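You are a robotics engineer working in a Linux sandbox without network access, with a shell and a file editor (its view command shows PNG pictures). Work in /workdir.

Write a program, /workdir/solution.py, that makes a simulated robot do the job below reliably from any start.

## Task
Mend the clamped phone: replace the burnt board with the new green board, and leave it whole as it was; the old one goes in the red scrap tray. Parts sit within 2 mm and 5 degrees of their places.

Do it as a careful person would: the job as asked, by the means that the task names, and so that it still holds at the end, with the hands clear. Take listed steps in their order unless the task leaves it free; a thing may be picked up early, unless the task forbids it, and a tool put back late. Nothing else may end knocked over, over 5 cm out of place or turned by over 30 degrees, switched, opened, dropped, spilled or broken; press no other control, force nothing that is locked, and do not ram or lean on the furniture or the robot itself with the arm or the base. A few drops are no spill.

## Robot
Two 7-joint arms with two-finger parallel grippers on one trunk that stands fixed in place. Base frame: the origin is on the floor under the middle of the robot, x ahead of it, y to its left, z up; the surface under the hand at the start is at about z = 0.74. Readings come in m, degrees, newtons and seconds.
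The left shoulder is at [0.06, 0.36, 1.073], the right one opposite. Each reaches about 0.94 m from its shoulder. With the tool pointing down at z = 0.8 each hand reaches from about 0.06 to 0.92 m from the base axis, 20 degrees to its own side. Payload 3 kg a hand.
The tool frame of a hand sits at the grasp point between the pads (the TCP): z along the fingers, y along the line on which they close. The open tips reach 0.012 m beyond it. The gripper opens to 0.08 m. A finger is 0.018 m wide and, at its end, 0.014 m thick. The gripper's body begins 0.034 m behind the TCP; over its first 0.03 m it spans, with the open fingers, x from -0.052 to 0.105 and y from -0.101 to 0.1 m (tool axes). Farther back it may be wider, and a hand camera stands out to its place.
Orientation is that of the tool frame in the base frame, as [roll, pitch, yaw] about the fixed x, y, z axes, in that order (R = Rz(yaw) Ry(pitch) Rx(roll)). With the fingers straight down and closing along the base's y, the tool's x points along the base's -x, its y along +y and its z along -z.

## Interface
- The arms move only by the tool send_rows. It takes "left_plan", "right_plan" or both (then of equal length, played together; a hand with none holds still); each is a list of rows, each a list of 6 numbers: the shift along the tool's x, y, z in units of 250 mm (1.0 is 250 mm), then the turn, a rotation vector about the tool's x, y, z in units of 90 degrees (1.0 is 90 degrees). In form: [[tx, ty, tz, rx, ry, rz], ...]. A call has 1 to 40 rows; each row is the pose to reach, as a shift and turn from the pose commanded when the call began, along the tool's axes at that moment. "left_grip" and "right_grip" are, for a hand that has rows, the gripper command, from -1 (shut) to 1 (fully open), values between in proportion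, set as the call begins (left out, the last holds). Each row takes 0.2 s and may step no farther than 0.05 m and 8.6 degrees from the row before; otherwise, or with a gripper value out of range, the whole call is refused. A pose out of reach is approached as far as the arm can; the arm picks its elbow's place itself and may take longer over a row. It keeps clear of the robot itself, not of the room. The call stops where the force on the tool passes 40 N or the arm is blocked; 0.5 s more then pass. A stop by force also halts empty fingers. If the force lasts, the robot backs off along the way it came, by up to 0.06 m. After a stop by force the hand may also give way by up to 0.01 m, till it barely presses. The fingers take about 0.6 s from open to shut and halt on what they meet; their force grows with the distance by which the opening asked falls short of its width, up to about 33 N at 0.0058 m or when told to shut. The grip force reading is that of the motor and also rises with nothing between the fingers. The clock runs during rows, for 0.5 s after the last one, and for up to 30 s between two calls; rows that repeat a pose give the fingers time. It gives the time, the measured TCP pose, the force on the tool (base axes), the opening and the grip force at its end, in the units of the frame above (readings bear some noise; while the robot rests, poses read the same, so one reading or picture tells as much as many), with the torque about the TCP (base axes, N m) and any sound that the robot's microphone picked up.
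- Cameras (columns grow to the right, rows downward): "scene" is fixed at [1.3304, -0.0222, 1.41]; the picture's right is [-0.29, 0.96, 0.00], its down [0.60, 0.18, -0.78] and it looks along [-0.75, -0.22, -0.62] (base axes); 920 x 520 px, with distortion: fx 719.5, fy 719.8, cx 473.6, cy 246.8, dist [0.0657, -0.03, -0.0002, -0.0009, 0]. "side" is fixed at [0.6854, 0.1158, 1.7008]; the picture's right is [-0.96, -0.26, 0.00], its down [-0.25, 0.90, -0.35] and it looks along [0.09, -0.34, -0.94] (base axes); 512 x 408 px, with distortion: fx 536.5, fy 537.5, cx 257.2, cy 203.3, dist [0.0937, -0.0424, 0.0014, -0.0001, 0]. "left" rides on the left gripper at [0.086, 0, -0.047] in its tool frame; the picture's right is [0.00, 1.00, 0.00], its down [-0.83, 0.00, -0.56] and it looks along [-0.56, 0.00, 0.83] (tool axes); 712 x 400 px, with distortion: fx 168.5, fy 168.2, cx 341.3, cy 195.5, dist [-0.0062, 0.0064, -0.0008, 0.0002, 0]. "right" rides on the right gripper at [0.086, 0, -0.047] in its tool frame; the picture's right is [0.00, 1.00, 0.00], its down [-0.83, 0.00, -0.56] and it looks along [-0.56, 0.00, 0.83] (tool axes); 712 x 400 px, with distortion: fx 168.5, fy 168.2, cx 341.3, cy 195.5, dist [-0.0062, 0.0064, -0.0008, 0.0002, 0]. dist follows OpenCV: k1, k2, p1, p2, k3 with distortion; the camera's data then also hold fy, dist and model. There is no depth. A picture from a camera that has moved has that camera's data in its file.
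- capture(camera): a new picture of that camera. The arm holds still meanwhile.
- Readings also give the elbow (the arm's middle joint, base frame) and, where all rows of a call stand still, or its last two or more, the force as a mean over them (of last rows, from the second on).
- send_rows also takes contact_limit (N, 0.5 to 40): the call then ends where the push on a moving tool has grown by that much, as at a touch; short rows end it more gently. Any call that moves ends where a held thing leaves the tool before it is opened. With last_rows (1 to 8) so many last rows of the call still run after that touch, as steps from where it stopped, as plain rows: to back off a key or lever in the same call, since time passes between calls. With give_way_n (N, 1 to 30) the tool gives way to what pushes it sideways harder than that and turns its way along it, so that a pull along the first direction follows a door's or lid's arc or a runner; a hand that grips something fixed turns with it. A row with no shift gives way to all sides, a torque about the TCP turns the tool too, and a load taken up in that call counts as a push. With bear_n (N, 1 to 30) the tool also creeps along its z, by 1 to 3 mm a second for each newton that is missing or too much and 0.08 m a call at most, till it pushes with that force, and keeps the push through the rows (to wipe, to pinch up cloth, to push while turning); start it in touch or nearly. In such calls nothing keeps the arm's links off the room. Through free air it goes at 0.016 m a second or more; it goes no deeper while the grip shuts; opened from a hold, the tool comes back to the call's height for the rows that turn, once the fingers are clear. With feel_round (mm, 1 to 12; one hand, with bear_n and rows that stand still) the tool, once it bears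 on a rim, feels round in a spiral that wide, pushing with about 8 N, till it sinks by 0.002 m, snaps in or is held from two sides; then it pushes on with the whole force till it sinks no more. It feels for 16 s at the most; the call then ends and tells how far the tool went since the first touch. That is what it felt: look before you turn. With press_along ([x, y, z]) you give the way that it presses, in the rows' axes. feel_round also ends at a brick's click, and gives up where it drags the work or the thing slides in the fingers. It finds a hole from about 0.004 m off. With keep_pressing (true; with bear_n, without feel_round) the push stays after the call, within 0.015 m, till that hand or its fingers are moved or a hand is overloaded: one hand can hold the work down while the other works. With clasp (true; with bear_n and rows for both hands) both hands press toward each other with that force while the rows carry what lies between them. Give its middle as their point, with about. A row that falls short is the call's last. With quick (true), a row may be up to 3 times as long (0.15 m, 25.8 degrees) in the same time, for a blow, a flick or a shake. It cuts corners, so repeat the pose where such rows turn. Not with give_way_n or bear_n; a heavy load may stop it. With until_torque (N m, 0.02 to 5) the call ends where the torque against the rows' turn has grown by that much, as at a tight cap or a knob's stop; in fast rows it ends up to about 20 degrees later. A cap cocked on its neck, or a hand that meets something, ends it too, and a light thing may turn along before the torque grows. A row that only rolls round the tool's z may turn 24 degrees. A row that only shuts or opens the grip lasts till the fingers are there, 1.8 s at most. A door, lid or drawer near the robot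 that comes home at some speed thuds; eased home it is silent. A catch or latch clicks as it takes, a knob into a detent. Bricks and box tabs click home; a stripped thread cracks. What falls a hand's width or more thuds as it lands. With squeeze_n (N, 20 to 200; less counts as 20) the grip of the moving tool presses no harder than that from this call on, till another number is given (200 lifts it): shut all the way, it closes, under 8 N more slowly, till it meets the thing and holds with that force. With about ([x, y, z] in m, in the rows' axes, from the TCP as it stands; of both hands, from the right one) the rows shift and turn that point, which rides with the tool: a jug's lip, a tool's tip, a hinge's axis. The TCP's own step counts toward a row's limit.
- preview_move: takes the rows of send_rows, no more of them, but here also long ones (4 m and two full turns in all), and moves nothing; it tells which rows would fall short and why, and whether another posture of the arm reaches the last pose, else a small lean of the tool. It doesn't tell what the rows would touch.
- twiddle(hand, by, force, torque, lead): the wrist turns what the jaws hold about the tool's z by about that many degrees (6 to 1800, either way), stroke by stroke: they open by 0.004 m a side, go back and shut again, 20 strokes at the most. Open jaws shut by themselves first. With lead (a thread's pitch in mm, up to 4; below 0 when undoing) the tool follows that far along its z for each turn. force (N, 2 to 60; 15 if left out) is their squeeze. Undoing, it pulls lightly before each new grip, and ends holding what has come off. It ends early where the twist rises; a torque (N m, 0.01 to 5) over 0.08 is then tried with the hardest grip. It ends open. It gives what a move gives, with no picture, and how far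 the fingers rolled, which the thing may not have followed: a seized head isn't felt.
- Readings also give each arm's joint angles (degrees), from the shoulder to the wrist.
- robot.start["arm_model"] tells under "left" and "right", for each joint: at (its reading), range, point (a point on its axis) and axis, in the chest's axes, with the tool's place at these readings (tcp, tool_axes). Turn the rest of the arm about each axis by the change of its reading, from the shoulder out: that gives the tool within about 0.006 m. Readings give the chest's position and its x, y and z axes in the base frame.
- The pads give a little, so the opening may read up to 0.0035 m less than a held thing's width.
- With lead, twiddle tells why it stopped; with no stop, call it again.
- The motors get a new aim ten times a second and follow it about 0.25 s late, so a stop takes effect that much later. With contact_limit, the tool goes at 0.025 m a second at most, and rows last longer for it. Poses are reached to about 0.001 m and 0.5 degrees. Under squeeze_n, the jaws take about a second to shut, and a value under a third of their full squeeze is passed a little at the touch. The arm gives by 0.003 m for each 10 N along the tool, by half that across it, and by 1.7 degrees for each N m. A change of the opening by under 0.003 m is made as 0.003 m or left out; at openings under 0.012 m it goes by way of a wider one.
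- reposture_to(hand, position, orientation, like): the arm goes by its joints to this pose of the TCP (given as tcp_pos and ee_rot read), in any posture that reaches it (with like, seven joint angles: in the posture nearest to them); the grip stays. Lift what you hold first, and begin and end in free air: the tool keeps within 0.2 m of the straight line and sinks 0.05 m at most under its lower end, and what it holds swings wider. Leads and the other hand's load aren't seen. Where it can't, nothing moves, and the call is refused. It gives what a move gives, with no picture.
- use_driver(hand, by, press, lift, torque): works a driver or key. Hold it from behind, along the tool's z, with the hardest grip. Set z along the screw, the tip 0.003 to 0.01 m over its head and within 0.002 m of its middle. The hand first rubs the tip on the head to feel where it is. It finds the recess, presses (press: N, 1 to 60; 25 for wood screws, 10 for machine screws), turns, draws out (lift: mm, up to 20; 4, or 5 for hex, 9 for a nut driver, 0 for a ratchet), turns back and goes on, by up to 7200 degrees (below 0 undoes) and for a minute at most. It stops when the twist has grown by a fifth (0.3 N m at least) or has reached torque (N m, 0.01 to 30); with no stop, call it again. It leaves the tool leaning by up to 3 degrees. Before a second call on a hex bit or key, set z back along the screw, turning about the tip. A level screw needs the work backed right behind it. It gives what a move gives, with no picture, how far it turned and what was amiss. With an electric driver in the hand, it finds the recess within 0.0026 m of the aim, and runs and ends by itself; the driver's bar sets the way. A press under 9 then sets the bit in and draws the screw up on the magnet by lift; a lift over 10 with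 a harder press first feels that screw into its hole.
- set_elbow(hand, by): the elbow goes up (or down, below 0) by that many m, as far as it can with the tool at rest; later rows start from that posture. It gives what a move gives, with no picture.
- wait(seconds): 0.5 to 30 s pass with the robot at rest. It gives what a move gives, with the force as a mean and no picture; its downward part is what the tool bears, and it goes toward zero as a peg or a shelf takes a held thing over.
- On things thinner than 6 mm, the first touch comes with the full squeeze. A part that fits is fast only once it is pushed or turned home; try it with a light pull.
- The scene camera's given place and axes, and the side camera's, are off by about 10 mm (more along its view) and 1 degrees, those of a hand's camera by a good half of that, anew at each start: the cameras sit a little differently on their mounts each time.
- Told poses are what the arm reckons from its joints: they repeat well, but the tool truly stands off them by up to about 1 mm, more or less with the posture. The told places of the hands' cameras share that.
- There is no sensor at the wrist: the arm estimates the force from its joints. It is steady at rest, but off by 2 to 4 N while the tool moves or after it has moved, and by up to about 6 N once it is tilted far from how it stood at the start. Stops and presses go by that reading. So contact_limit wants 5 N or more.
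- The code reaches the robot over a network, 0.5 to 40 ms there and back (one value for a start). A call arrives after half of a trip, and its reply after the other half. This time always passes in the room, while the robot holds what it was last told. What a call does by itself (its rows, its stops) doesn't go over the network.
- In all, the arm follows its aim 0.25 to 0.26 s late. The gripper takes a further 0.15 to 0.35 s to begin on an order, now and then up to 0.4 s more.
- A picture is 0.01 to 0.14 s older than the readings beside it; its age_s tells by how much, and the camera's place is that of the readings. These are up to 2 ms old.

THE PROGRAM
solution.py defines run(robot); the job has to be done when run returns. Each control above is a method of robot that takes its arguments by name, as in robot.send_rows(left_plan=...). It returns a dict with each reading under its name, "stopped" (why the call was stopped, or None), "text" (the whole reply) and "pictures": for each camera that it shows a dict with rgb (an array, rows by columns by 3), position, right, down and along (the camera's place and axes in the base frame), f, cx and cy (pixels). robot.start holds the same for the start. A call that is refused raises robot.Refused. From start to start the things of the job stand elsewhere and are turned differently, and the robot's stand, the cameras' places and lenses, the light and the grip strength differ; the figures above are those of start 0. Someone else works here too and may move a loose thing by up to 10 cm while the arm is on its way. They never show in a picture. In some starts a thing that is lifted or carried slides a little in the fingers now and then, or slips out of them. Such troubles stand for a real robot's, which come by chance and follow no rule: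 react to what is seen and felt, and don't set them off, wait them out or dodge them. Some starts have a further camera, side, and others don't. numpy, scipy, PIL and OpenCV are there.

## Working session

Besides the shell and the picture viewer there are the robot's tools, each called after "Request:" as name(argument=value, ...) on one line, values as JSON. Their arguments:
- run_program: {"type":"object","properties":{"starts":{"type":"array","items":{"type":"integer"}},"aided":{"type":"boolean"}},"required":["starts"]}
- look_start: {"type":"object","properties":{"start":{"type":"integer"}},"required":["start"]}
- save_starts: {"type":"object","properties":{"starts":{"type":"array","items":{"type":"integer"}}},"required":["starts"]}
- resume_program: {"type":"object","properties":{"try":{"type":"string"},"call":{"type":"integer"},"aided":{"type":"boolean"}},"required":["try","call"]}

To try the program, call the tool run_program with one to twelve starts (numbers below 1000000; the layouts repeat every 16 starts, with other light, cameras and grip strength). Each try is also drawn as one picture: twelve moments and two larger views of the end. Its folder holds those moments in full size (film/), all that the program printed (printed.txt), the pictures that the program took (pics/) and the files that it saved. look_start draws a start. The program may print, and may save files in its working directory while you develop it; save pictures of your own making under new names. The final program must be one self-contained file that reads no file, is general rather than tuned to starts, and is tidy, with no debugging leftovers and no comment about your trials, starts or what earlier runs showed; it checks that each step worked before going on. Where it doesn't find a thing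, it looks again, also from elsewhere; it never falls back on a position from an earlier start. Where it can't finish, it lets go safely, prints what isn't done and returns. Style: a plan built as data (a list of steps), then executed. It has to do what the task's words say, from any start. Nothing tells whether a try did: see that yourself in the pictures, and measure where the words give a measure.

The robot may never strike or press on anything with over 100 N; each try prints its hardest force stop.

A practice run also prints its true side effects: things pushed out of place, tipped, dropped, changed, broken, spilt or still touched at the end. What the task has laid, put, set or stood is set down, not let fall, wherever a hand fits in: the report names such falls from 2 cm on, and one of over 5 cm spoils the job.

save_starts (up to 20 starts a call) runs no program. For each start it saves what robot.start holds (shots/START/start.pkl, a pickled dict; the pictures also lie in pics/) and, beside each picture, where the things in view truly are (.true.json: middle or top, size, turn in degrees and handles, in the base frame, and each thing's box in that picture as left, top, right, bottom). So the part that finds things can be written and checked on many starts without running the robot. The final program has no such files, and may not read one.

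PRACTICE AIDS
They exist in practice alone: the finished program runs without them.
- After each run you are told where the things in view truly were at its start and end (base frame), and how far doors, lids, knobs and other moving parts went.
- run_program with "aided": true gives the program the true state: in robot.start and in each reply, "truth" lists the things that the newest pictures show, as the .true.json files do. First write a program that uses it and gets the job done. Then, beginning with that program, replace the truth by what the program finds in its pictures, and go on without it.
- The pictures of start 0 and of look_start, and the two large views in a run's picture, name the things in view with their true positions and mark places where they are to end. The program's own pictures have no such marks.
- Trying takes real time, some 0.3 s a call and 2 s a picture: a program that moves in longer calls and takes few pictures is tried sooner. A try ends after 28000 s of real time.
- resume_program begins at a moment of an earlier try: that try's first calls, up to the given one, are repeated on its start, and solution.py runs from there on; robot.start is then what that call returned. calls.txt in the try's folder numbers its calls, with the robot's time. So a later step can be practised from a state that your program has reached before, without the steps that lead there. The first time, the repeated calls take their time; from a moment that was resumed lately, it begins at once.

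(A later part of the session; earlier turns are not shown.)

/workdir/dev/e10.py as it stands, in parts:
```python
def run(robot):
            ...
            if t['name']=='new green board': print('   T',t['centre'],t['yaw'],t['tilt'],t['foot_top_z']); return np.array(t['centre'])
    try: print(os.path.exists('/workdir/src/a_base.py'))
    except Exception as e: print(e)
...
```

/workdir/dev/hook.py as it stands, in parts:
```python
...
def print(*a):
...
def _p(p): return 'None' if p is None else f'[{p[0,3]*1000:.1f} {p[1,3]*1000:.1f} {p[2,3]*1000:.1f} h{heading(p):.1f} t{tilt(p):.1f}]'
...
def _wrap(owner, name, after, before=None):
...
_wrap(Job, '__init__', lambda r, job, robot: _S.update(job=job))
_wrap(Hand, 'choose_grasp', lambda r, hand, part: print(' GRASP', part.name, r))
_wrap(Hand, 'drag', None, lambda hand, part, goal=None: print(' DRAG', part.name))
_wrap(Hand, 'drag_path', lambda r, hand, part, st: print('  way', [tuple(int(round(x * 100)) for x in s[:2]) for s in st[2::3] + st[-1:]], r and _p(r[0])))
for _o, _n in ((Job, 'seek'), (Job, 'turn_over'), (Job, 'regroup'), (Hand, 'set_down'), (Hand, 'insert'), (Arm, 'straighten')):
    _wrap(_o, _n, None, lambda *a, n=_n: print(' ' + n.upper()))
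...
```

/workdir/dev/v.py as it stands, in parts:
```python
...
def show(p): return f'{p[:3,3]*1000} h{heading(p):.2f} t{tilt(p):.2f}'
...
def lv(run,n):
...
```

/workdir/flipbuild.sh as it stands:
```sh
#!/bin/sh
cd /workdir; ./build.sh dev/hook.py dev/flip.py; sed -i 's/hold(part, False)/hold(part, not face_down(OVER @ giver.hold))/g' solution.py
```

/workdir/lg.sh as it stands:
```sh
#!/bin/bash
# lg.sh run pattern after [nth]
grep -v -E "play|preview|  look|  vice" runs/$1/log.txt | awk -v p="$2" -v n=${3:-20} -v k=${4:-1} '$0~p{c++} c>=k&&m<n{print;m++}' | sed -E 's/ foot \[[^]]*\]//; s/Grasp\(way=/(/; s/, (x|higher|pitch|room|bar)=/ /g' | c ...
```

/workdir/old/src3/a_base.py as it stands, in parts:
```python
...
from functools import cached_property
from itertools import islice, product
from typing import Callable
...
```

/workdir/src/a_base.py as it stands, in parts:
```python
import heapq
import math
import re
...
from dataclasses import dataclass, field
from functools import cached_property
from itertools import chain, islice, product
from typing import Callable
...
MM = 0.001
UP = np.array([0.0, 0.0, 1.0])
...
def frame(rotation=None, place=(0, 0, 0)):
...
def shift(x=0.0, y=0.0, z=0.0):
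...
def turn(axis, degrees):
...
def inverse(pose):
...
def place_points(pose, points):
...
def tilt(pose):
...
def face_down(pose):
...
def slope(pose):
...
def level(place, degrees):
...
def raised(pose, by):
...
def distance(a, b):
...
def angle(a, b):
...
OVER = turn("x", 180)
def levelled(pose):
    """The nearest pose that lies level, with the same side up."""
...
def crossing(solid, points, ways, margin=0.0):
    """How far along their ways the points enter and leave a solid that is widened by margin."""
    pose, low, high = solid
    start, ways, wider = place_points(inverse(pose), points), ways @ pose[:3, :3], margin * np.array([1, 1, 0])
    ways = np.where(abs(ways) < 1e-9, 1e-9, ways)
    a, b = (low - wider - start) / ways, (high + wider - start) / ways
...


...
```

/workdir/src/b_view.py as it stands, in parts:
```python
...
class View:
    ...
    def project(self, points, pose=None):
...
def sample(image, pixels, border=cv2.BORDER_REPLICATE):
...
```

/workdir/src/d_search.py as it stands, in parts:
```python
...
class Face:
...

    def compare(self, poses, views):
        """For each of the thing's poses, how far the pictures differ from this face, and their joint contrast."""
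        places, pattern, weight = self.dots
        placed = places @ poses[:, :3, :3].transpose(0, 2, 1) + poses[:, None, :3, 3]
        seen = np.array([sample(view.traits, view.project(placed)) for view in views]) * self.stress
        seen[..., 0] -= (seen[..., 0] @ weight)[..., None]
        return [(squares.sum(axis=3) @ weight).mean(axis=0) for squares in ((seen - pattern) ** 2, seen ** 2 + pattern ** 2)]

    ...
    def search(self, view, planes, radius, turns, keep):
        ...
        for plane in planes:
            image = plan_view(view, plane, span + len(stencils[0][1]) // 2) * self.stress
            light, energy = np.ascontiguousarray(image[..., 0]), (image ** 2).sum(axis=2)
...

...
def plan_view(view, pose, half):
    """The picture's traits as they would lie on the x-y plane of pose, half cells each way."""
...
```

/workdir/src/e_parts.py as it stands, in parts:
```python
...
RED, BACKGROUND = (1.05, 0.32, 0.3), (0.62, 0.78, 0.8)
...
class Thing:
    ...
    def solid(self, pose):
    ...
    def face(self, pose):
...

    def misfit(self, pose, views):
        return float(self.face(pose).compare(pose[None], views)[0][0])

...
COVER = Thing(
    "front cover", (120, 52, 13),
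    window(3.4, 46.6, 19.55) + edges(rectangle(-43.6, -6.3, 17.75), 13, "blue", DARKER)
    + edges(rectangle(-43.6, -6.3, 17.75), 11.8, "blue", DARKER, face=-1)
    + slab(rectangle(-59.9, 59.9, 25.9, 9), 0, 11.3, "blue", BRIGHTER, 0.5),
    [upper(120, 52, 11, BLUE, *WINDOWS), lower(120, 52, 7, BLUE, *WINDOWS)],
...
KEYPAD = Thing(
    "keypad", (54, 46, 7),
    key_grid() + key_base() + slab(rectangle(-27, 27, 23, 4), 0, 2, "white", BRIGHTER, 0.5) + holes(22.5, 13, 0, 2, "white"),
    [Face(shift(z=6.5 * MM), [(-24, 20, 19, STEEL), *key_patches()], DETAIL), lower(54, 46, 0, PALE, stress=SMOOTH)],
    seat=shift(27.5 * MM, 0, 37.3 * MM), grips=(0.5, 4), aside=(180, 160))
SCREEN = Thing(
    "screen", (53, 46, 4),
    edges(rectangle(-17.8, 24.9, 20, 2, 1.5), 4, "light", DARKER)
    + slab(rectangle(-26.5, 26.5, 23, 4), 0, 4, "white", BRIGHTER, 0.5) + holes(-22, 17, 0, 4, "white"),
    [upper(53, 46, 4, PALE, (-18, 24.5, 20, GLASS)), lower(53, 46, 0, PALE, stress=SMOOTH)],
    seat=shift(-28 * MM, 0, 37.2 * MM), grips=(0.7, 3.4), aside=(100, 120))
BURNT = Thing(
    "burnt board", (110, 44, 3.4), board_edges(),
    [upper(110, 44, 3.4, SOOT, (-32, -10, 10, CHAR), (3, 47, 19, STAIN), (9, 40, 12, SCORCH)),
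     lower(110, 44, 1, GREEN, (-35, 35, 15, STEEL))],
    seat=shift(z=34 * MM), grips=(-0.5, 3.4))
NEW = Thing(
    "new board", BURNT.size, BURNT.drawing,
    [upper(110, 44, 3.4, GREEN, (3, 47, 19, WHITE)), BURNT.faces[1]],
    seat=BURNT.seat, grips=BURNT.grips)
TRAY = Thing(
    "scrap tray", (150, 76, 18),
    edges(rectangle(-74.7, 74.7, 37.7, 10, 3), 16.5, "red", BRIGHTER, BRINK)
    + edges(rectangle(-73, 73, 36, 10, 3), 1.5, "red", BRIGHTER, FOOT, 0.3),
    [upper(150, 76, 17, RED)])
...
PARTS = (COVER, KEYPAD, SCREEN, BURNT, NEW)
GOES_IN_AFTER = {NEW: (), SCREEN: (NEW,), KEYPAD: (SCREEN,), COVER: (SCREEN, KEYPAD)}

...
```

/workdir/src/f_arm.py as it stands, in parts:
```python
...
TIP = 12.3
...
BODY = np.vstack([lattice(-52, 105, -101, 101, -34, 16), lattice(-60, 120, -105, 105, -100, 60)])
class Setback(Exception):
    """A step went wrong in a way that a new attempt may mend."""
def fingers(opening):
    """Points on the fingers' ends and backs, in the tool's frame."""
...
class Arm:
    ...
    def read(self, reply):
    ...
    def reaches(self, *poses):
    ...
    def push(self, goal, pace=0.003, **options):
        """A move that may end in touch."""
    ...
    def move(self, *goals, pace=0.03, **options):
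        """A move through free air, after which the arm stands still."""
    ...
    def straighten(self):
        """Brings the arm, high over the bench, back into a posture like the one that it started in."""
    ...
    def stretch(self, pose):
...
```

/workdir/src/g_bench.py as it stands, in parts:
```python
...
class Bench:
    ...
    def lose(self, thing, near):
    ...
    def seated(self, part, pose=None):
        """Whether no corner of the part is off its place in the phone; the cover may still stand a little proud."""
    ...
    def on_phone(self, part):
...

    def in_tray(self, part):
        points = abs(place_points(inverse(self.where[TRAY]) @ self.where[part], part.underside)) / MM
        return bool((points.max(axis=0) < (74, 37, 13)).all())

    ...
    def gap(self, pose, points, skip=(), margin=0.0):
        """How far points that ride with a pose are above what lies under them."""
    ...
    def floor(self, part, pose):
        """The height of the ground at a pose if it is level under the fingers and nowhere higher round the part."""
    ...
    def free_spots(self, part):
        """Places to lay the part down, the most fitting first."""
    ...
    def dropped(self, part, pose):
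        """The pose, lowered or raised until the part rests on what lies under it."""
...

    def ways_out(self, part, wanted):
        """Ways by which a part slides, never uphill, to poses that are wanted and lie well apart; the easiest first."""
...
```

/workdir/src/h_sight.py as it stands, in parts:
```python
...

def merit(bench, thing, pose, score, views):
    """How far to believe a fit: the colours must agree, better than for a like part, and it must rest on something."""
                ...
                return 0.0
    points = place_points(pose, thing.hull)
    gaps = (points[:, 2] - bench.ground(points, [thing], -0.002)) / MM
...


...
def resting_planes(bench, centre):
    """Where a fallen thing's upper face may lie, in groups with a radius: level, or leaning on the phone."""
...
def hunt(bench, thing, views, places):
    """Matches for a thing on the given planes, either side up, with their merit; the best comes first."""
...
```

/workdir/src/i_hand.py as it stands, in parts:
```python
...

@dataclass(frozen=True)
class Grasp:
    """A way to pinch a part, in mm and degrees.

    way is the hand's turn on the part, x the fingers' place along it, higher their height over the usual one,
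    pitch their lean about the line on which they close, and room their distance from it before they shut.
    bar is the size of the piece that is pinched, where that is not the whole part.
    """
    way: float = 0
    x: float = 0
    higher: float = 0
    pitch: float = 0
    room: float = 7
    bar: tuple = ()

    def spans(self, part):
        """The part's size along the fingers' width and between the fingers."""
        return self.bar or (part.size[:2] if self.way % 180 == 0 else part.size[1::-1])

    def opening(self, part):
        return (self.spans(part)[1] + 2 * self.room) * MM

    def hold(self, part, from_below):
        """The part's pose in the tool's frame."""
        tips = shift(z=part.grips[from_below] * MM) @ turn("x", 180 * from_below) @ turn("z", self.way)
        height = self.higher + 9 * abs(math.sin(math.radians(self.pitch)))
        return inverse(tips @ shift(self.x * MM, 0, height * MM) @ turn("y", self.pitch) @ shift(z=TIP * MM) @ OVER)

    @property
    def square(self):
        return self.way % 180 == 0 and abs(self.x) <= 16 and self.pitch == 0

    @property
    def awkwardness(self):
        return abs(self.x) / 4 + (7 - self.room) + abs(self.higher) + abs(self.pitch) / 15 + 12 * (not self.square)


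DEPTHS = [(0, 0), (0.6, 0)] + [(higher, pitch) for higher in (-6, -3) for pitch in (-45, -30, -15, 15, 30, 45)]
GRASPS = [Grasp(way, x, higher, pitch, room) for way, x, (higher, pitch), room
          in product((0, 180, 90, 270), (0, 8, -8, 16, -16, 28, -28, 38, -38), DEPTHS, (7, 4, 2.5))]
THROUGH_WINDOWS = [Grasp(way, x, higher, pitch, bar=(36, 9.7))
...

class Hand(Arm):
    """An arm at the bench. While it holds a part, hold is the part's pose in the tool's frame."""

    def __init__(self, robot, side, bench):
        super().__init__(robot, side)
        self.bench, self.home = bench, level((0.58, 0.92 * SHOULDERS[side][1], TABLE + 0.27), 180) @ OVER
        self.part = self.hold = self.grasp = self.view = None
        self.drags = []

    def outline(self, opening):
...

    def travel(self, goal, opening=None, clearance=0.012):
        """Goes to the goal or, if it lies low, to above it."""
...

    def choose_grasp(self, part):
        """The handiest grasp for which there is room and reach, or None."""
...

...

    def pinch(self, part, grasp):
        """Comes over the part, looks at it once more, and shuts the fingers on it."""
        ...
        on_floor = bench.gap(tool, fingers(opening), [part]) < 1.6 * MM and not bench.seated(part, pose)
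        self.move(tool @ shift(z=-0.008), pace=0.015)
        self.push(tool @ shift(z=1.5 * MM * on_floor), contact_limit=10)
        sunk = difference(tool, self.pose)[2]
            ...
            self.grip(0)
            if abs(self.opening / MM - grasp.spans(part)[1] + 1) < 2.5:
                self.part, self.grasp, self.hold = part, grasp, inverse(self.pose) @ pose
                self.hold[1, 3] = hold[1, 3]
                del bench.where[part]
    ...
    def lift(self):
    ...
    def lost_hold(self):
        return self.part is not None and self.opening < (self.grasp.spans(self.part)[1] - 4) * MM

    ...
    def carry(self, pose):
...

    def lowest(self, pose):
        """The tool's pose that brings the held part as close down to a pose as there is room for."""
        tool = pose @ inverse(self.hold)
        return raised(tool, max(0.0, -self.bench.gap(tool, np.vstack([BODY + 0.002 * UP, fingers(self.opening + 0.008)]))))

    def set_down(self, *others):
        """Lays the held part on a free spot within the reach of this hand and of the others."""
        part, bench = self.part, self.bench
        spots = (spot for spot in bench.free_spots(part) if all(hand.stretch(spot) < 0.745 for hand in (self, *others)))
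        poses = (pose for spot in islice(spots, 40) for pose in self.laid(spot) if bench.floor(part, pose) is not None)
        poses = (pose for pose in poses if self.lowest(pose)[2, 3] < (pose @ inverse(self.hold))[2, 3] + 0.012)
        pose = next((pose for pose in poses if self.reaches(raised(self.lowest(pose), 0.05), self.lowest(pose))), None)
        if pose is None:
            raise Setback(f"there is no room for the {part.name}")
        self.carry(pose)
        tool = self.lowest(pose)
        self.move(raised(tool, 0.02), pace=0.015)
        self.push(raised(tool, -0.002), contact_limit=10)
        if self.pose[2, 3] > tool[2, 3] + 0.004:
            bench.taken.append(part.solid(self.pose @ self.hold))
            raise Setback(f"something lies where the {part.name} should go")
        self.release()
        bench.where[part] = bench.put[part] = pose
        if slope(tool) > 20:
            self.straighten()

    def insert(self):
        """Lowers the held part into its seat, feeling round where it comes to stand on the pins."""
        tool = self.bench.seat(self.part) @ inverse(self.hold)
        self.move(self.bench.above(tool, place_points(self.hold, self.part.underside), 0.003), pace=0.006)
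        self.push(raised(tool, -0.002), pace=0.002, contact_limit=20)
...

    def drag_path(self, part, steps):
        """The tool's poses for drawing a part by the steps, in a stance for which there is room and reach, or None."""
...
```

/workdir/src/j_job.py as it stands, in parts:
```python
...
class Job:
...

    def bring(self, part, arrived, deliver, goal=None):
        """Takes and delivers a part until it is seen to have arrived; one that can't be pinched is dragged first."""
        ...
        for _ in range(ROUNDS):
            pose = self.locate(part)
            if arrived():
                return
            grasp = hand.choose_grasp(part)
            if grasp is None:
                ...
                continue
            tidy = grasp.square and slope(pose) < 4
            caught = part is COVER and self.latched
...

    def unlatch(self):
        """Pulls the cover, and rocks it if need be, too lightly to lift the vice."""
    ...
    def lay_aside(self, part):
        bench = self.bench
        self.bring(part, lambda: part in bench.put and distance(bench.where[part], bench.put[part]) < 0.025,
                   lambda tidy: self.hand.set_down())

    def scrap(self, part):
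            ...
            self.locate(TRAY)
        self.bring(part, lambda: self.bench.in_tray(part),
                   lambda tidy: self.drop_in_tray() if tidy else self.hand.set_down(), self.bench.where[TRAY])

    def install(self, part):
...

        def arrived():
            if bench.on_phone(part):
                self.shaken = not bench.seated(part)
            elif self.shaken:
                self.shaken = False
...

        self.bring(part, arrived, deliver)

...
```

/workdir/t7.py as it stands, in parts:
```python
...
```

View /workdir/runs/036_start54/film.png

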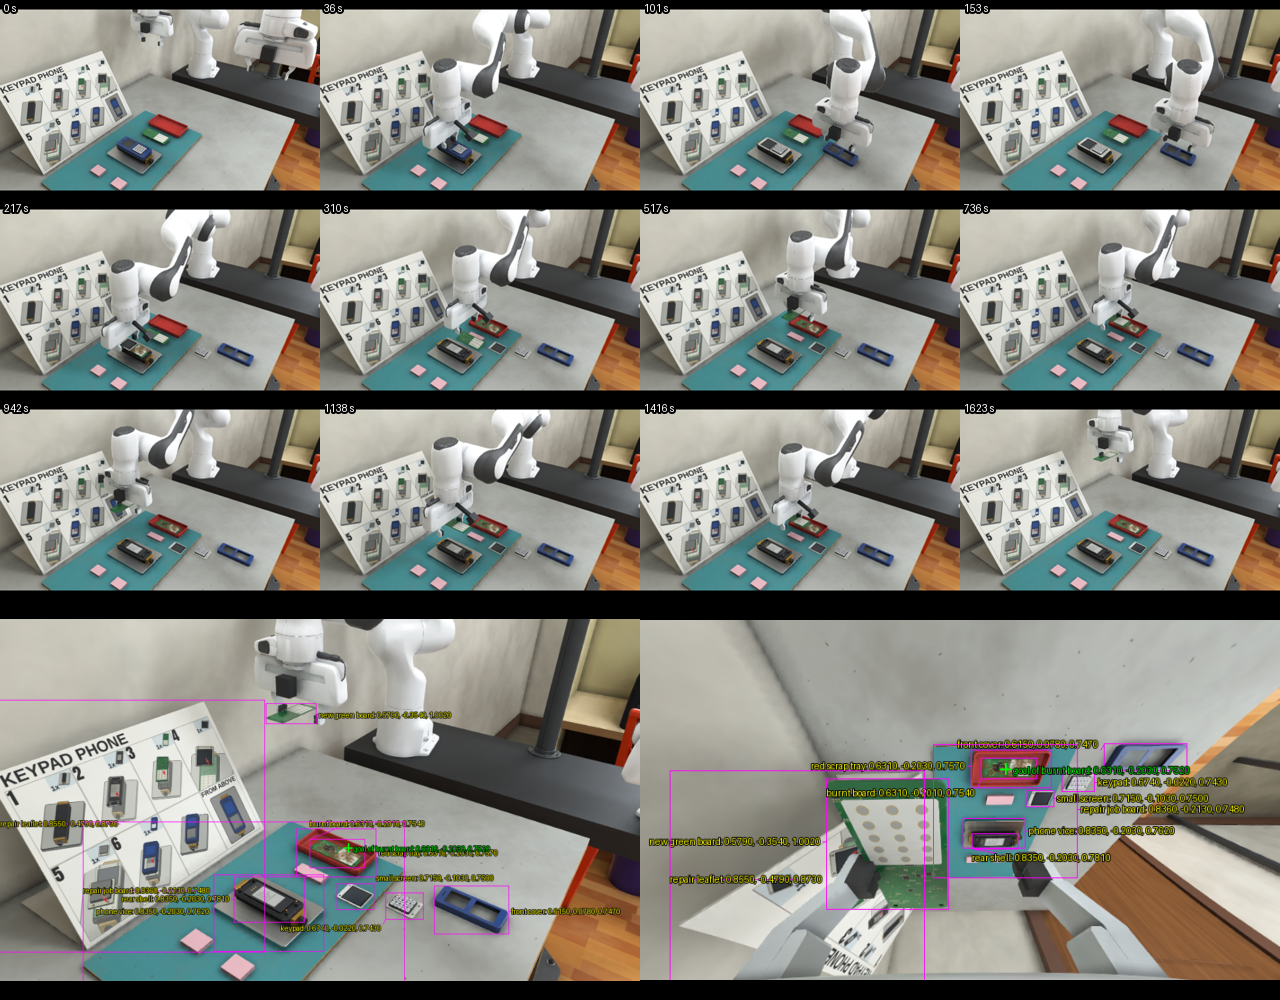

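```bash
cd /workdir && grep -h -A3 "GRASP front cover.*36, 9.7" runs/036*/log.txt | grep -c GRASP; for s in 52 54 33 59 56; do ./lg.sh 036_start$s "DROP front" 12 | grep -E "GRASP|Setback" | head -3 | tail -2; done; python3 - <<'E'
def sub(f,a,b):
    s=open(f).read(); assert s.count(a)==1,(f,a,s.count(a)); open(f,'w').write(s.replace(a,b))
def cut(f,a,b,new):
    s=open(f).read(); i=s.index(a); j=s.index(b,i) if b else len(s); open(f,'w').write(s[:i]+new+s[j:])
sub('src/a_base.py','import heapq\n','')
sub('src/a_base.py','import chain, islice','import islice')
sub('src/a_base.py','''    """How far along their ways the points enter and leave a solid that is widened by margin."""
    pose, low, high = solid
    start, ways, wider = place_points(inverse(pose), points), ways @ pose[:3, :3], margin * np.array([1, 1, 0])
''','''    """How far along their ways the points enter and leave a solid that is widened by margin, to 5 mm at least."""
    pose, low, high = solid
    start, ways = place_points(inverse(pose), points), ways @ pose[:3, :3]
    wider = np.maximum(margin, (0.005 - (high - low)) / 2) * (1, 1, 0)
''')
f='src/g_bench.py'
cut(f,'    def ways_out',None,'''    def slide(self, part, way):
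        """The poses that a part takes, a centimetre apart, as it is shoved one way until it would have to climb."""
        poses = [self.dropped(part, self.where[part])]
        while len(poses) < 15:
            onward = shift(*way * 0.01) @ poses[-1]
            flat = shift(*(part.middle(onward) - part.middle(levelled(onward)))) @ levelled(onward)
            rest = min((self.dropped(part, pose) for pose in (flat, onward)), key=lambda pose: part.middle(pose)[2])
            if part.middle(rest)[2] > min(part.middle(pose)[2] for pose in poses) + 0.003:
                break
            poses.append(rest)
        return poses
''')
sub(f,'''    def in_tray(self, part):
        points = abs(place_points(inverse(self.where[TRAY]) @ self.where[part], part.underside)) / MM
''','''    def in_tray(self, part, pose):
        points = abs(place_points(inverse(self.where[TRAY]) @ pose, part.underside)) / MM
''')
f='src/i_hand.py'
cut(f,'@dataclass(frozen=True)','class Hand','''@dataclass(frozen=True)
class Grasp:
    """A way to pinch a part, in mm and degrees.

    way is the hand's turn on the part, x the fingers' place along it, higher their height over the usual one,
    pitch and roll their lean about and across the line on which they close, and room their distance from the part
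    before they shut. piece, where they don't span the whole part, is the length, width and place of what they do.
    """
    way: float = 0
    x: float = 0
    higher: float = 0
    pitch: float = 0
    roll: float = 0
    room: float = 7
    piece: tuple = ()

    def spans(self, part):
        """The part's size along the fingers' width and between the fingers."""
        length, width, _ = self.piece or part.size
        return (length, width) if self.way % 180 == 0 else (width, length)

    def opening(self, part, room=None):
        return (self.spans(part)[1] * math.cos(math.radians(self.roll)) + 2 * (self.room if room is None else room)) * MM

    def hold(self, part, from_below):
        """The part's pose in the tool's frame."""
        middle = shift(self.piece[2] * MM if self.piece else 0, 0, part.grips[from_below] * MM)
        pitch, roll = (abs(math.sin(math.radians(degrees))) for degrees in (self.pitch, self.roll))
        tips = (middle @ turn("x", 180 * from_below) @ turn("z", self.way) @ shift(self.x * MM, 0, (self.higher + 9 * pitch) * MM)
                @ turn("y", self.pitch) @ turn("x", self.roll))
        return inverse(tips @ shift(z=(TIP - roll * self.spans(part)[1] / 2) * MM) @ OVER)

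    @property
    def square(self):
        return self.way % 180 == 0 and abs(self.x) <= 16 and self.pitch == self.roll == 0

    @property
    def awkwardness(self):
        leans = abs(self.pitch) / 15 + abs(self.roll) / 4
        return abs(self.x) / 4 + (7 - self.room) + abs(self.higher) + leans + 12 * (not self.square)


PLACES_ALONG = (0, 8, -8, 16, -16, 28, -28, 36, -36, 43, -43)
BEYOND_WINDOW = (13.4, 38, 53.3)


def grasps_for(part, pose, rooms):
    """The ways to pinch a part that lies at pose; where it slopes, the fingers may stand more upright than it."""
    grasps = []
    for way in (0, 180, 90, 270):
        along, across = np.degrees(np.arcsin((pose @ turn("x", 180 * face_down(pose)) @ turn("z", way))[2, :2]))
        pitches = [0] + [share * np.clip(along, -45, 45) for share in (0.35, 0.7, 1) if abs(along) > 10]
        rolls = [0] + [-np.clip(share * across, -25, 25) for share in (0.5, 1) if abs(across) > 5]
        for x, pitch, roll, room in product(PLACES_ALONG, pitches, rolls, rooms):
            heights = (-6, -3) if pitch else (0, 1.5, 3) if roll else (0, 0.6)
            grasps += [Grasp(way, x, higher, pitch, roll, room) for higher in heights]
            if part is COVER and way % 180 and not face_down(pose):
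                grasps += [Grasp(way, x, higher, pitch, roll, room, BEYOND_WINDOW) for higher in (1, 4)]
    return [grasp for grasp in grasps if abs(grasp.x) + 10 < grasp.spans(part)[0] / 2 and grasp.opening(part) < 0.078]


''')
sub(f,'''    """An arm at the bench. While it holds a part, hold is the part's pose in the tool's frame."""
''','''    """An arm at the bench.

    While it holds a part, hold is the part's pose in the tool's frame. tried are the tool's poses at the pinches
    and shoves that it has begun since it last had hold of something.
    """
''')
sub(f,'self.drags = []','self.tried = []')
cut(f,'    def choose_grasp','    def pinch','''    def untried(self, tool):
        return all(distance(tool, old) > 0.005 or 20 < angle(tool, old) < 160 for old in self.tried)

    def roomy_grasps(self, part, pose, rooms=(7, 4, 2.5)):
        """The grasps for which there is room round a part at pose, the handiest first, each with the tool's pose."""
        bench, options = self.bench, []
        for grasp in grasps_for(part, pose, rooms):
            tool = pose @ inverse(grasp.hold(part, face_down(pose)))
            if tilt(tool) > 130 and self.stretch(tool @ shift(z=-0.2)) < 0.82 and self.untried(tool):
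                options.append((grasp.awkwardness + angle(tool, bench.vice @ OVER) / 25 + slope(tool) / 8, grasp, tool))
        for _, grasp, tool in sorted(options, key=lambda option: option[0]):
            tips = np.vstack([fingers(grasp.opening(part)), fingers(grasp.opening(part, 2))])
            if (bench.gap(tool, tips, [part], MM) > -0.9 * MM and bench.gap(tool, BODY) > 0.5 * MM
                    and bench.gap(tool @ shift(z=-0.008), np.vstack([tips, BODY]), [part]) > 0):
                yield grasp, tool

    def choose_grasp(self, part):
        """The handiest grasp for which there is room and reach, or None."""
        options = islice(self.roomy_grasps(part, self.bench.where[part]), 30)
        return next((grasp for grasp, tool in options if self.reaches(raised(tool, 0.04), tool)), None)

''')
sub(f,'''        self.move(tool @ shift(z=-0.008), pace=0.015)
        self.push(tool @ shift(z=1.5''','''        self.tried.append(tool)
        self.move(tool @ shift(z=-0.008), pace=0.015)
        self.push(tool @ shift(z=1.5''')
sub(f,'''            if abs(self.opening / MM - grasp.spans(part)[1] + 1) < 2.5:
                self.part, self.grasp, self.hold = part, grasp, inverse(self.pose) @ pose
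''','''            if grasp.opening(part, -1.8) < self.opening < (grasp.spans(part)[1] + 1.5) * MM:
                self.part, self.grasp, self.hold, self.tried = part, grasp, inverse(self.pose) @ pose, []
''')
sub(f,'''self.opening < (self.grasp.spans(self.part)[1] - 4) * MM''','''self.opening < self.grasp.opening(self.part, -2)''')
cut(f,'    def lowest','    def insert','''    def lowest(self, pose):
        """The tool's pose, with the fingers abreast, that brings the held part as close down to a pose as there is room for."""
        tool = pose @ inverse(self.hold)
        tool = tool @ turn("x", math.degrees(math.atan(-tool[2, 1] / tool[2, 2])))
        return raised(tool, -self.bench.gap(tool, self.outline(self.opening + 0.008)))

    def set_down(self, *others):
        """Lays the held part on a free spot within the reach of this hand and of the others."""
        part, bench = self.part, self.bench
        spots = (spot for spot in bench.free_spots(part) if all(hand.stretch(spot) < 0.745 for hand in (self, *others)))
        for pose in (pose for spot in islice(spots, 40) for pose in self.laid(spot)):
            tool = self.lowest(pose)
            gentle = bench.floor(part, pose) is not None and bench.gap(tool @ self.hold, part.hull) < 0.012
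            if gentle and self.reaches(raised(tool, 0.05), tool):
                break
        else:
            raise Setback(f"there is no room for the {part.name}")
        self.carry(tool @ self.hold)
        tool = self.lowest(pose)
        self.move(raised(tool, 0.02), pace=0.015)
        self.push(raised(tool, -0.002), contact_limit=10)
        if self.pose[2, 3] > tool[2, 3] + (0.004 if self.grasp.square else 0.012):
            bench.taken.append(part.solid(self.pose @ self.hold))
            raise Setback(f"something lies where the {part.name} should go")
        self.release()
        bench.where[part] = bench.put[part] = pose
        if slope(tool) > 20:
            self.straighten()

''')
cut(f,'    def drag_path',None,'''    def shove_path(self, part, way, length):
        """The tool's poses for shoving a part one way by its edge, or None where there is no room or reach."""
        bench, pose, tips = self.bench, self.bench.where[part], fingers(0.0)
        hull, left = place_points(pose, part.hull), np.cross(UP, way)
        degrees = math.degrees(math.atan2(way[1], way[0]))
        stances = sorted((turn("z", degrees + more) @ OVER for more in (0, 90, 180, 270)), key=lambda s: angle(s, bench.vice @ OVER))
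        stances += [turn("z", degrees + 180) @ OVER @ turn("y", lean) for lean in (15, 30) if self.stretch(pose) > 0.78]
        for aside, stance in product((0, 6, -6, 12, -12), stances):
            middle = part.middle(pose) + aside * MM * left
            tool = shift(*middle) @ stance @ shift(z=-TIP * MM)
            edge = hull[abs((hull - middle) @ left) < 0.01]
            edge = edge[edge @ way < (edge @ way).min() + 0.004]
            back = (place_points(tool, tips[tips[:, 2] > 0]) @ way).max() - (hull @ way).min() + 0.004
            path = [shift(*way * (step - back)) @ tool for step in np.linspace(0, length + 0.004, 12)]
            sink = min(bench.gap(row, np.vstack([tips, BODY]), [part], 1.5 * MM) for row in path) - 0.6 * MM
            path = [raised(row, -sink) for row in path]
            catches = edge[:, 2].max() - (middle[2] - sink) > 1.5 * MM
            if catches and self.untried(path[0]) and self.reaches(raised(path[0], 0.03), path[0], path[-1]):
                return path
        return None

    def shove(self, part, arrived):
        """Shoves a part to where it has arrived or can be pinched, or at least a good way toward the open."""
        bench, pose = self.bench, self.bench.where[part]
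        axes = [pose[:2, 0], pose[:2, 1], bench.vice[:2, 0], bench.vice[:2, 1]]
        options = []
        for axis, sign in product(axes, (1, -1)):
            way = sign * np.r_[axis, 0] / np.linalg.norm(axis)
            if all(way @ other < 0.98 for _, other, _ in options):
                poses = bench.slide(part, way)
                ends = (k for k, end in enumerate(poses) if k > 1 and (arrived(end) or any(self.roomy_grasps(part, end, [7]))))
                count = next(ends, None)
                options.append((count or 30 - len(poses) + 100 * self.stretch(poses[-1]), way, poses[:(count or 6) + 2]))
        for _, way, poses in sorted(options, key=lambda option: option[0]):
            path = len(poses) > 2 and self.shove_path(part, way, 0.01 * (len(poses) - 1))
            if path:
                break
        else:
            raise Setback(f"the fingers can't get at the {part.name}")
        self.tried.append(path[0])
        self.travel(path[0], 0.0)
        if not self.push(path[0], contact_limit=6):
            bench.lose(part, poses[-1])
            self.push(path[-1], contact_limit=12)
        self.move(shift(*way * -0.003) @ self.aim, raised(self.aim, 0.03), pace=0.008)
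        if slope(self.aim) > 20:
            self.straighten()
''')
f='src/j_job.py'
cut(f,'    def bring','    def unlatch','''    def bring(self, part, deliver, arrived, aims_at=lambda pose: False):
        """Takes and delivers a part until it is seen to have arrived; one that can't be pinched is shoved first."""
        hand = self.hand
        for _ in range(ROUNDS):
            pose = self.locate(part)
            if arrived(pose):
                return
            grasp = hand.choose_grasp(part)
            if grasp is None:
                hand.shove(part, aims_at)
                continue
            tidy = grasp.square and slope(pose) < 4
            caught = part is COVER and self.latched
            hand.pinch(part, grasp)
            if caught:
                self.unlatch()
            hand.lift()
            deliver(tidy)
        raise Setback(f"the {part.name} does not come to its place")

''')
sub(f,'''        bench = self.bench
        self.bring(part, lambda: part in bench.put and distance(bench.where[part], bench.put[part]) < 0.025,
                   lambda tidy: self.hand.set_down())
''','''        put = self.bench.put
        self.bring(part, lambda tidy: self.hand.set_down(), lambda pose: part in put and distance(pose, put[part]) < 0.025)
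''')
sub(f,'''        self.bring(part, lambda: self.bench.in_tray(part),
                   lambda tidy: self.drop_in_tray() if tidy else self.hand.set_down(), self.bench.where[TRAY])
''','''        inside = partial(self.bench.in_tray, part)
        self.bring(part, lambda tidy: self.drop_in_tray() if tidy else self.hand.set_down(), inside, inside)
''')
sub('src/a_base.py','import cached_property','import cached_property, partial')
sub(f,'''        def arrived():
            if bench.on_phone(part):
                self.shaken = not bench.seated(part)
''','''        def arrived(pose):
            if bench.on_phone(part):
                self.shaken = not bench.seated(part, pose)
''')
sub(f,'''            pose = self.locate(part)
            if arrived(pose):
                return
            grasp''','''            if arrived(self.locate(part)):
                return
            grasp''')
sub(f,'grasp.square and slope(pose) < 4','grasp.square and slope(self.bench.where[part]) < 4')
sub(f,'self.bring(part, arrived, deliver)','self.bring(part, deliver, arrived)')
f='dev/hook.py'
sub(f,'''_wrap(Hand, 'drag', None, lambda hand, part, goal=None: print(' DRAG', part.name))''','''_wrap(Hand, 'shove', None, lambda hand, part, *a: print(' SHOVE', part.name))''')
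cut(f,"_wrap(Hand, 'drag_path'","for _o, _n",'''_wrap(Hand, 'shove_path', lambda r, hand, part, way, l: print('  way', (way * l * 1000).round(), r and _p(r[0])))\n''')
sub(f,'''print(' GRASP', part.name, r))''','''print(' GRASP', part.name, r and ' '.join(f'{k}={v:.1f}' if k != 'piece' else 'PIECE' for k, v in vars(r).items() if v)))''')
E
grep -n "Grasp(" src/j_job.py
```

```text
5
Setback (take the cover off): dropped front cover
 GRASP front cover (0 0 0 0 7 ())
 GRASP front cover (0 0 0 0 7 ())
Setback (take the cover off): dropped front cover
 GRASP front cover (0 16 0 0 2.5 ())
Setback (take the cover off): dropped front cover
 GRASP front cover (0 0 0 0 7 ())
Setback (take the cover off): dropped front cover
 GRASP front cover (0 0 0 0 7 ())
Setback (take the cover off): the arm stopped: stopped in row 5 (right hand): the held thing left the tool; the commanded pose is now the measured one
169:        grasp = max((Grasp(way, higher=-3, room=10) for way in (0, 180)), key=lambda g: (pose @ inverse(g.hold(part, False)))[2, 0])
```

```bash
cd /workdir && cat > ed.py <<'E'
def sub(f,a,b):
    s=open(f).read(); assert s.count(a)==1,(f,a,s.count(a)); open(f,'w').write(s.replace(a,b))
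def cut(f,a,b,new):
    s=open(f).read(); i=s.index(a); j=s.index(b,i) if b else len(s); open(f,'w').write(s[:i]+new+s[j:])
E
python3 - <<'E'
exec(open('ed.py').read())
f='src/d_search.py'
sub(f,'''    def compare(self, poses, views):
        """For each of the thing's poses, how far the pictures differ from this face, and their joint contrast."""
''','''    def weighed(self, seen):
        """A picture's traits as they count for this face: to all but the tray, red is as good as the background."""
        if self.patches[-1][-1] != RED:
            seen[..., 1] = np.minimum(seen[..., 1], 0.26 - 0.73 * seen[..., 1])
        return seen * self.stress

    def compare(self, poses, views, overlapping=None):
        """For each of the thing's poses, how far the pictures differ from this face, and their joint contrast.

        With overlapping, only what lies over or under that solid counts.
        """
''')
sub(f,'''        seen = np.array([sample(view.traits, view.project(placed)) for view in views]) * self.stress
        seen[..., 0] -= (seen[..., 0] @ weight)[..., None]
''','''        seen = self.weighed(np.array([sample(view.traits, view.project(placed)) for view in views]))
        seen[..., 0] -= (seen[..., 0] @ weight)[..., None]
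        if overlapping:
            weight = weight * np.less(*crossing(overlapping, placed[0], UP))
''')
sub(f,'''plan_view(view, plane, span + len(stencils[0][1]) // 2) * self.stress''','''self.weighed(plan_view(view, plane, span + len(stencils[0][1]) // 2))''')
f='src/e_parts.py'
sub(f,'''    def misfit(self, pose, views):
        return float(self.face(pose).compare(pose[None], views)[0][0])''','''    def misfit(self, pose, views, overlapping=None):
        return float(self.face(pose).compare(pose[None], views, overlapping)[0][0])''')
f='src/h_sight.py'
cut(f,'def merit','    points = place_points(pose, thing.hull)','''def mistaken(bench, thing, pose, views):
    """Whether a part's twin explains the pictures better, be it at the same pose or where it is known to lie."""
    twin = TWINS.get(thing)
    if twin is None or (twin.drawing is not thing.drawing and not face_down(pose)):
        return False
    known = bench.where.get(twin)
    if known is not None and twin.drawing is thing.drawing and not face_down(known):
        if twin.misfit(known, views, thing.solid(pose)) < 0.9 * thing.misfit(pose, views, twin.solid(known)):
            return True
    expected = known is not None and distance(known, pose) < 0.012
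    return twin.misfit(pose, views) < (1.05 if expected else 0.8) * thing.misfit(pose, views)


def merit(bench, thing, pose, score, views):
    """How far to believe a fit: the colours must agree, and the thing must rest on something."""
    if mistaken(bench, thing, pose, views):
        return 0.0
''')
sub('src/e_parts.py','GOES_IN_AFTER =','TWINS = {BURNT: NEW, NEW: BURNT, SCREEN: KEYPAD, KEYPAD: SCREEN}\nGOES_IN_AFTER =')
E
grep -A1 "  look" runs/036_start57/log.txt | grep -B2 "hunt burnt" | grep -E "look|hunt" | head -8 | cut -c1-100; grep -E "  look|hunt burnt" runs/036_start59/log.txt | grep -B2 "hunt" | sed -n 1,16p | cut -c1-100; grep -E "  look|hunt burnt" runs/036_start53/log.txt | grep -B2 "hunt" | head -12 | cut -c1-100;  grep -E "  look|hunt burnt" runs/036_start56/log.txt | grep -B2 "hunt" | head -15 | cut -c1-100
```

```text
  look v034 call 143 t 236.1 [632.0 -201.5 868.3 h179.8 t179.9]
  hunt burnt board [714.5 -189.5 760.0 h-89.0 t177.0] 0.09 [716.1 -189.6 758.9 h94.2 t174.1] 0.08 [7
  look v038 call 151 t 266.8 [829.0 -204.0 869.1 h179.6 t179.9]
  hunt burnt board [714.5 -151.5 755.9 h-90.1 t0.0] 0.22 [714.7 -189.1 762.9 h-89.7 t172.6] 0.06 [71
  look v044 call 174 t 323.8 [684.5 -169.0 868.2 h179.8 t179.9]
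  hunt burnt board [707.2 -219.5 756.2 h92.1 t5.7] 0.06 [692.9 -170.8 756.0 h-90.0 t17.5] 0.05 [883.
  look v046 call 178 t 347.7 [829.5 -203.6 868.7 h179.7 t180.0]
  hunt burnt board [685.2 -219.9 760.6 h89.9 t14.6] 0.34 [959.3 -273.0 749.4 h90.0 t7.8] 0.10 [683.1
  look v045 call 190 t 335.8 [669.2 -202.1 868.0 h89.9 t179.8]
  look v046 call 192 t 340.2 [669.1 -202.5 868.2 h180.0 t179.9]
  hunt burnt board [679.2 -204.9 757.3 h89.8 t38.5] 0.13 [706.8 -195.1 772.2 h90.2 t173.3] 0.06 [732
  look v047 call 195 t 363.7 [658.6 -204.6 827.2 h0.1 t179.7]
  look v048 call 198 t 374.7 [679.1 -224.8 826.8 h90.2 t179.9]
  hunt burnt board [680.9 -204.4 758.3 h89.7 t32.1] 0.21 [688.1 -204.3 753.6 h89.7 t33.3] 0.04 [706.
  look v049 call 205 t 399.8 [530.8 -184.8 868.0 h90.2 t179.9]
  look v050 call 207 t 404.0 [530.7 -184.5 868.5 h179.9 t179.9]
  hunt burnt board [519.3 -181.4 750.1 h118.4 t21.6] 0.28 [681.8 -174.9 764.8 h-5.3 t7.8] 0.05 [694.
  look v051 call 209 t 415.6 [539.2 -182.1 820.1 h179.9 t179.8]
  look v052 call 211 t 420.0 [519.5 -161.3 820.5 h-90.0 t179.9]
  hunt burnt board [519.4 -181.4 750.0 h118.6 t23.2] 0.29 [523.4 -177.2 743.5 h116.6 t46.2] 0.06 [55
  look v053 call 219 t 442.4 [519.7 -212.0 868.3 h89.7 t180.0]
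  look v054 call 221 t 446.8 [520.1 -211.5 868.4 h179.9 t179.8]
  hunt burnt board [674.8 -179.5 765.3 h1.5 t5.2] 0.04 [723.1 -184.3 753.4 h-50.9 t148.9] 0.03 [686.
  look v055 call 223 t 461.4 [829.9 -203.8 866.9 h90.0 t179.9]
  look v034 call 143 t 217.7 [797.0 -201.8 867.6 h90.1 t179.9]
  look v035 call 145 t 221.8 [796.9 -202.6 868.0 h179.8 t179.7]
  hunt burnt board [788.6 -204.3 757.5 h90.0 t0.0] 0.51 [714.5 -152.5 755.7 h-90.1 t0.0] 0.25 [790.0
  look v036 call 147 t 240.8 [788.5 -224.3 828.0 h89.8 t179.9]
  look v037 call 149 t 245.1 [809.3 -204.3 827.4 h179.8 t179.9]
  hunt burnt board [788.5 -204.5 757.7 h89.9 t0.0] 0.40 [758.3 -235.9 760.2 h-179.9 t174.8] 0.03 [78
--
  look v040 call 165 t 295.4 [558.8 -44.8 868.4 h90.0 t179.9]
  look v041 call 167 t 299.6 [558.8 -44.7 868.5 h-179.8 t179.8]
  hunt burnt board [713.6 -201.9 755.5 h88.9 t0.0] 0.30 [700.4 -177.4 772.6 h-99.8 t172.3] 0.05 [682
  look v042 call 169 t 313.6 [714.3 -222.2 825.0 h89.9 t179.9]
  look v043 call 171 t 317.9 [733.9 -201.6 825.5 h179.8 t179.9]
  look v038 call 159 t 264.1 [743.0 -202.3 868.5 h90.3 t180.0]
  look v039 call 161 t 268.3 [743.6 -202.5 868.7 h-179.8 t179.7]
  hunt burnt board [748.5 -202.7 754.2 h90.0 t21.5] 0.51 [730.0 -170.4 757.5 h0.3 t171.8] 0.09 [713.
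  look v040 call 163 t 288.4 [748.5 -222.8 824.7 h90.0 t180.0]
  look v041 call 166 t 299.4 [729.1 -202.6 823.9 h0.1 t179.8]
  hunt burnt board [748.6 -202.7 753.8 h90.0 t21.1] 0.38 [727.3 -202.9 762.5 h90.3 t23.9] 0.06 [722.
  look v042 call 175 t 338.2 [558.2 -42.9 867.8 h90.0 t179.9]
  look v043 call 177 t 342.7 [558.1 -42.6 867.9 h-179.9 t179.7]
  hunt burnt board [677.5 -172.4 787.5 h48.5 t143.5] 0.06 [720.3 -152.2 777.3 h-135.3 t18.6] 0.05 [7
  look v044 call 179 t 356.8 [829.4 -204.8 868.1 h90.2 t179.7]
  look v045 call 181 t 361.0 [829.3 -204.5 868.5 h-180.0 t179.8]
  hunt burnt board [759.9 -150.0 750.6 h90.0 t7.4] 0.39 [760.0 -147.6 748.4 h89.9 t6.5] 0.12 [759.8 
  look v046 call 183 t 380.6 [760.0 -169.7 820.3 h89.9 t179.9]
  look v047 call 185 t 385.0 [780.2 -150.0 820.9 h-180.0 t179.8]
  hunt burnt board [759.2 -149.5 749.7 h89.7 t9.2] 0.43 [760.3 -137.5 757.0 h-89.6 t171.3] 0.07 [723
```

```bash
cd /workdir && cat > t9.py <<'E'
__name__='x'; exec(open('/workdir/t7.py').read())
def tr(v,name):
    for t in v.truth or []:
        if t['name']==name: return t['centre'],t['tilt']
for run,ns in (('036_start57',(33,34)),('036_start57',(37,38)),('036_start57',(39,40)),('036_start59',(45,46)),('036_start59',(47,48)),('036_start59',(53,54)),('036_start53',(36,37)),('036_start53',(40,41)),('036_start56',(40,41)),('036_start56',(46,47))):
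    vs=[lv(run,n) for n in ns]; b=vs[0].bench; b.where.pop(BURNT,None)
    res=hunt(b,BURNT,vs,resting_planes(b,vs[0].tool[:3,3])); seen=[]
    for p,m in res:
        if len(seen)<2 and all(distance(p,o)>.004 or angle(p,o)>8 for o,_ in seen): seen.append((p,m))
    print(run,ns,*[f'{show(p)} {m:.2f} |' for p,m in seen],tr(vs[1],'burnt board'),flush=True)
    pickle.dump((b.vice,{k.name:p for k,p in b.where.items()},res[0][0]),open(f'/tmp/c_{run[-2:]}_{ns[0]}.pkl','wb'))
E
python3 t9.py
```

```text
036_start57 (33, 34) [ 638.51 -200.37  752.08] h90.60 t0.00 0.41 | [ 713.87 -202.01  755.81] h89.97 t0.00 0.00 | ([0.639, -0.201, 0.754], 0)
036_start57 (37, 38) [ 957.01 -256.79  756.6 ] h90.80 t174.81 0.05 | [ 960.   -250.58  753.2 ] h-70.08 t155.91 0.03 | None
036_start57 (39, 40) [ 638.92 -199.83  751.92] h90.54 t0.00 0.33 | [ 638.46 -149.82  751.94] h-89.51 t0.00 0.15 | ([0.639, -0.201, 0.754], 0)
036_start59 (45, 46) [ 590.79 -220.1   754.64] h179.64 t0.00 0.00 | [ 586.44 -193.62  744.32] h-178.47 t6.71 0.00 | ([0.682, -0.204, 0.76], 33)
036_start59 (47, 48) [ 673.73 -205.03  755.07] h94.82 t20.62 0.03 | [ 674.42 -205.25  754.16] h95.34 t11.71 0.02 | ([0.682, -0.204, 0.76], 33)
036_start59 (53, 54) [ 515.35 -217.84  743.92] h117.66 t0.00 0.20 | [ 519.66 -214.71  754.92] h120.15 t56.91 0.05 | ([0.515, -0.218, 0.746], 0)
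036_start53 (36, 37) [ 788.53 -204.49  757.69] h89.92 t0.00 0.40 | [ 789.79 -204.34  755.87] h89.30 t56.06 0.07 | ([0.788, -0.204, 0.76], 0)
036_start53 (40, 41) [ 671.87 -160.2   782.27] h-134.07 t133.17 0.07 | [ 700.43 -177.46  772.58] h-99.87 t172.27 0.05 | ([0.779, -0.124, 0.758], 24)
036_start56 (40, 41) [ 749.01 -202.89  744.33] h89.79 t9.35 0.10 | [ 749.57 -202.59  753.09] h89.26 t29.47 0.04 | ([0.749, -0.203, 0.756], 21)
036_start56 (46, 47) [ 762.15 -146.01  743.36] h88.54 t4.34 0.07 | [ 723.22 -182.09  752.44] h-85.25 t153.19 0.01 | ([0.759, -0.15, 0.752], 8)
```

```bash
cd /workdir && python3 - <<'E'
exec(open('ed.py').read())
f='src/d_search.py'
sub(f,'''    def compare(self, poses, views, overlapping=None):''','''    def compare(self, poses, views, within=()):''')
sub(f,'''        With overlapping, only what lies over or under that solid counts.''','''        Only what lies within the outlines of the given solids counts.''')
sub(f,'''        if overlapping:
            weight = weight * np.less(*crossing(overlapping, placed[0], UP))
''','''        for solid in within:
            weight = weight * np.less(*crossing(solid, placed[0], UP))
''')
sub('src/e_parts.py','''overlapping=None):
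        return float(self.face(pose).compare(pose[None], views, overlapping)[0][0])''','''within=()):
        return float(self.face(pose).compare(pose[None], views, within)[0][0])''')
sub('src/h_sight.py','''        if twin.misfit(known, views, thing.solid(pose)) < 0.9 * thing.misfit(pose, views, twin.solid(known)):
            return True
''','''        both = thing.solid(pose), twin.solid(known)
        shared = np.mean(np.less(*crossing(both[1], place_points(pose, thing.underside), UP)))
        if shared > 0.25 and twin.misfit(known, views, both) < 0.8 * thing.misfit(pose, views, both):
            return True
''')
E
python3 t9.py
cat > t10.py <<'E'
__name__='x'; exec(open('/workdir/t7.py').read())
for run,ns,pose in (('036_start57',(37,38),level((.7145,-.1515,.7559),-90)),('036_start57',(39,40),level((.7141,-.1514,.7562),-90)),('036_start53',(34,35),level((.7145,-.1525,.7557),-90)),('036_start53',(40,41),level((.7136,-.2019,.7555),89))):
    vs=[lv(run,n) for n in ns]; b=vs[0].bench; k=b.where[NEW]; both=BURNT.solid(pose),NEW.solid(k)
    print(NEW.misfit(k,vs,both),BURNT.misfit(pose,vs,both))
E
python3 t10.py
```

```text
036_start57 (33, 34) [ 638.51 -200.37  752.08] h90.60 t0.00 0.41 | [ 662.41 -212.33  735.21] h-7.30 t92.15 0.00 | ([0.639, -0.201, 0.754], 0)
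036_start57 (37, 38) [ 957.01 -256.79  756.6 ] h90.80 t174.81 0.05 | [ 960.   -250.58  753.2 ] h-70.08 t155.91 0.03 | None
036_start57 (39, 40) [ 638.92 -199.83  751.92] h90.54 t0.00 0.33 | [ 638.46 -149.82  751.94] h-89.51 t0.00 0.15 | ([0.639, -0.201, 0.754], 0)
036_start59 (45, 46) [ 590.79 -220.1   754.64] h179.64 t0.00 0.00 | [ 759.07 -235.36  745.73] h-0.64 t74.96 0.00 | ([0.682, -0.204, 0.76], 33)
036_start59 (47, 48) [ 673.73 -205.03  755.07] h94.82 t20.62 0.03 | [ 674.42 -205.25  754.16] h95.34 t11.71 0.02 | ([0.682, -0.204, 0.76], 33)
036_start59 (53, 54) [ 515.35 -217.84  743.92] h117.66 t0.00 0.20 | [ 519.66 -214.71  754.92] h120.15 t56.91 0.05 | ([0.515, -0.218, 0.746], 0)
036_start53 (36, 37) [ 788.53 -204.49  757.69] h89.92 t0.00 0.40 | [ 789.79 -204.34  755.87] h89.30 t56.06 0.07 | ([0.788, -0.204, 0.76], 0)
036_start53 (40, 41) [ 671.87 -160.2   782.27] h-134.07 t133.17 0.07 | [ 700.43 -177.46  772.58] h-99.87 t172.27 0.05 | ([0.779, -0.124, 0.758], 24)
036_start56 (40, 41) [ 749.01 -202.89  744.33] h89.79 t9.35 0.10 | [ 749.57 -202.59  753.09] h89.26 t29.47 0.04 | ([0.749, -0.203, 0.756], 21)
036_start56 (46, 47) [ 759.16 -149.54  749.69] h89.71 t9.20 0.43 | [ 759.22 -149.49  757.33] h89.91 t20.42 0.09 | ([0.759, -0.15, 0.752], 8)
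0.023976467549800873 0.034291502088308334
0.009839384816586971 0.037988923490047455
0.01351832877844572 0.04100486636161804
0.15649506449699402 0.0647021234035492
```

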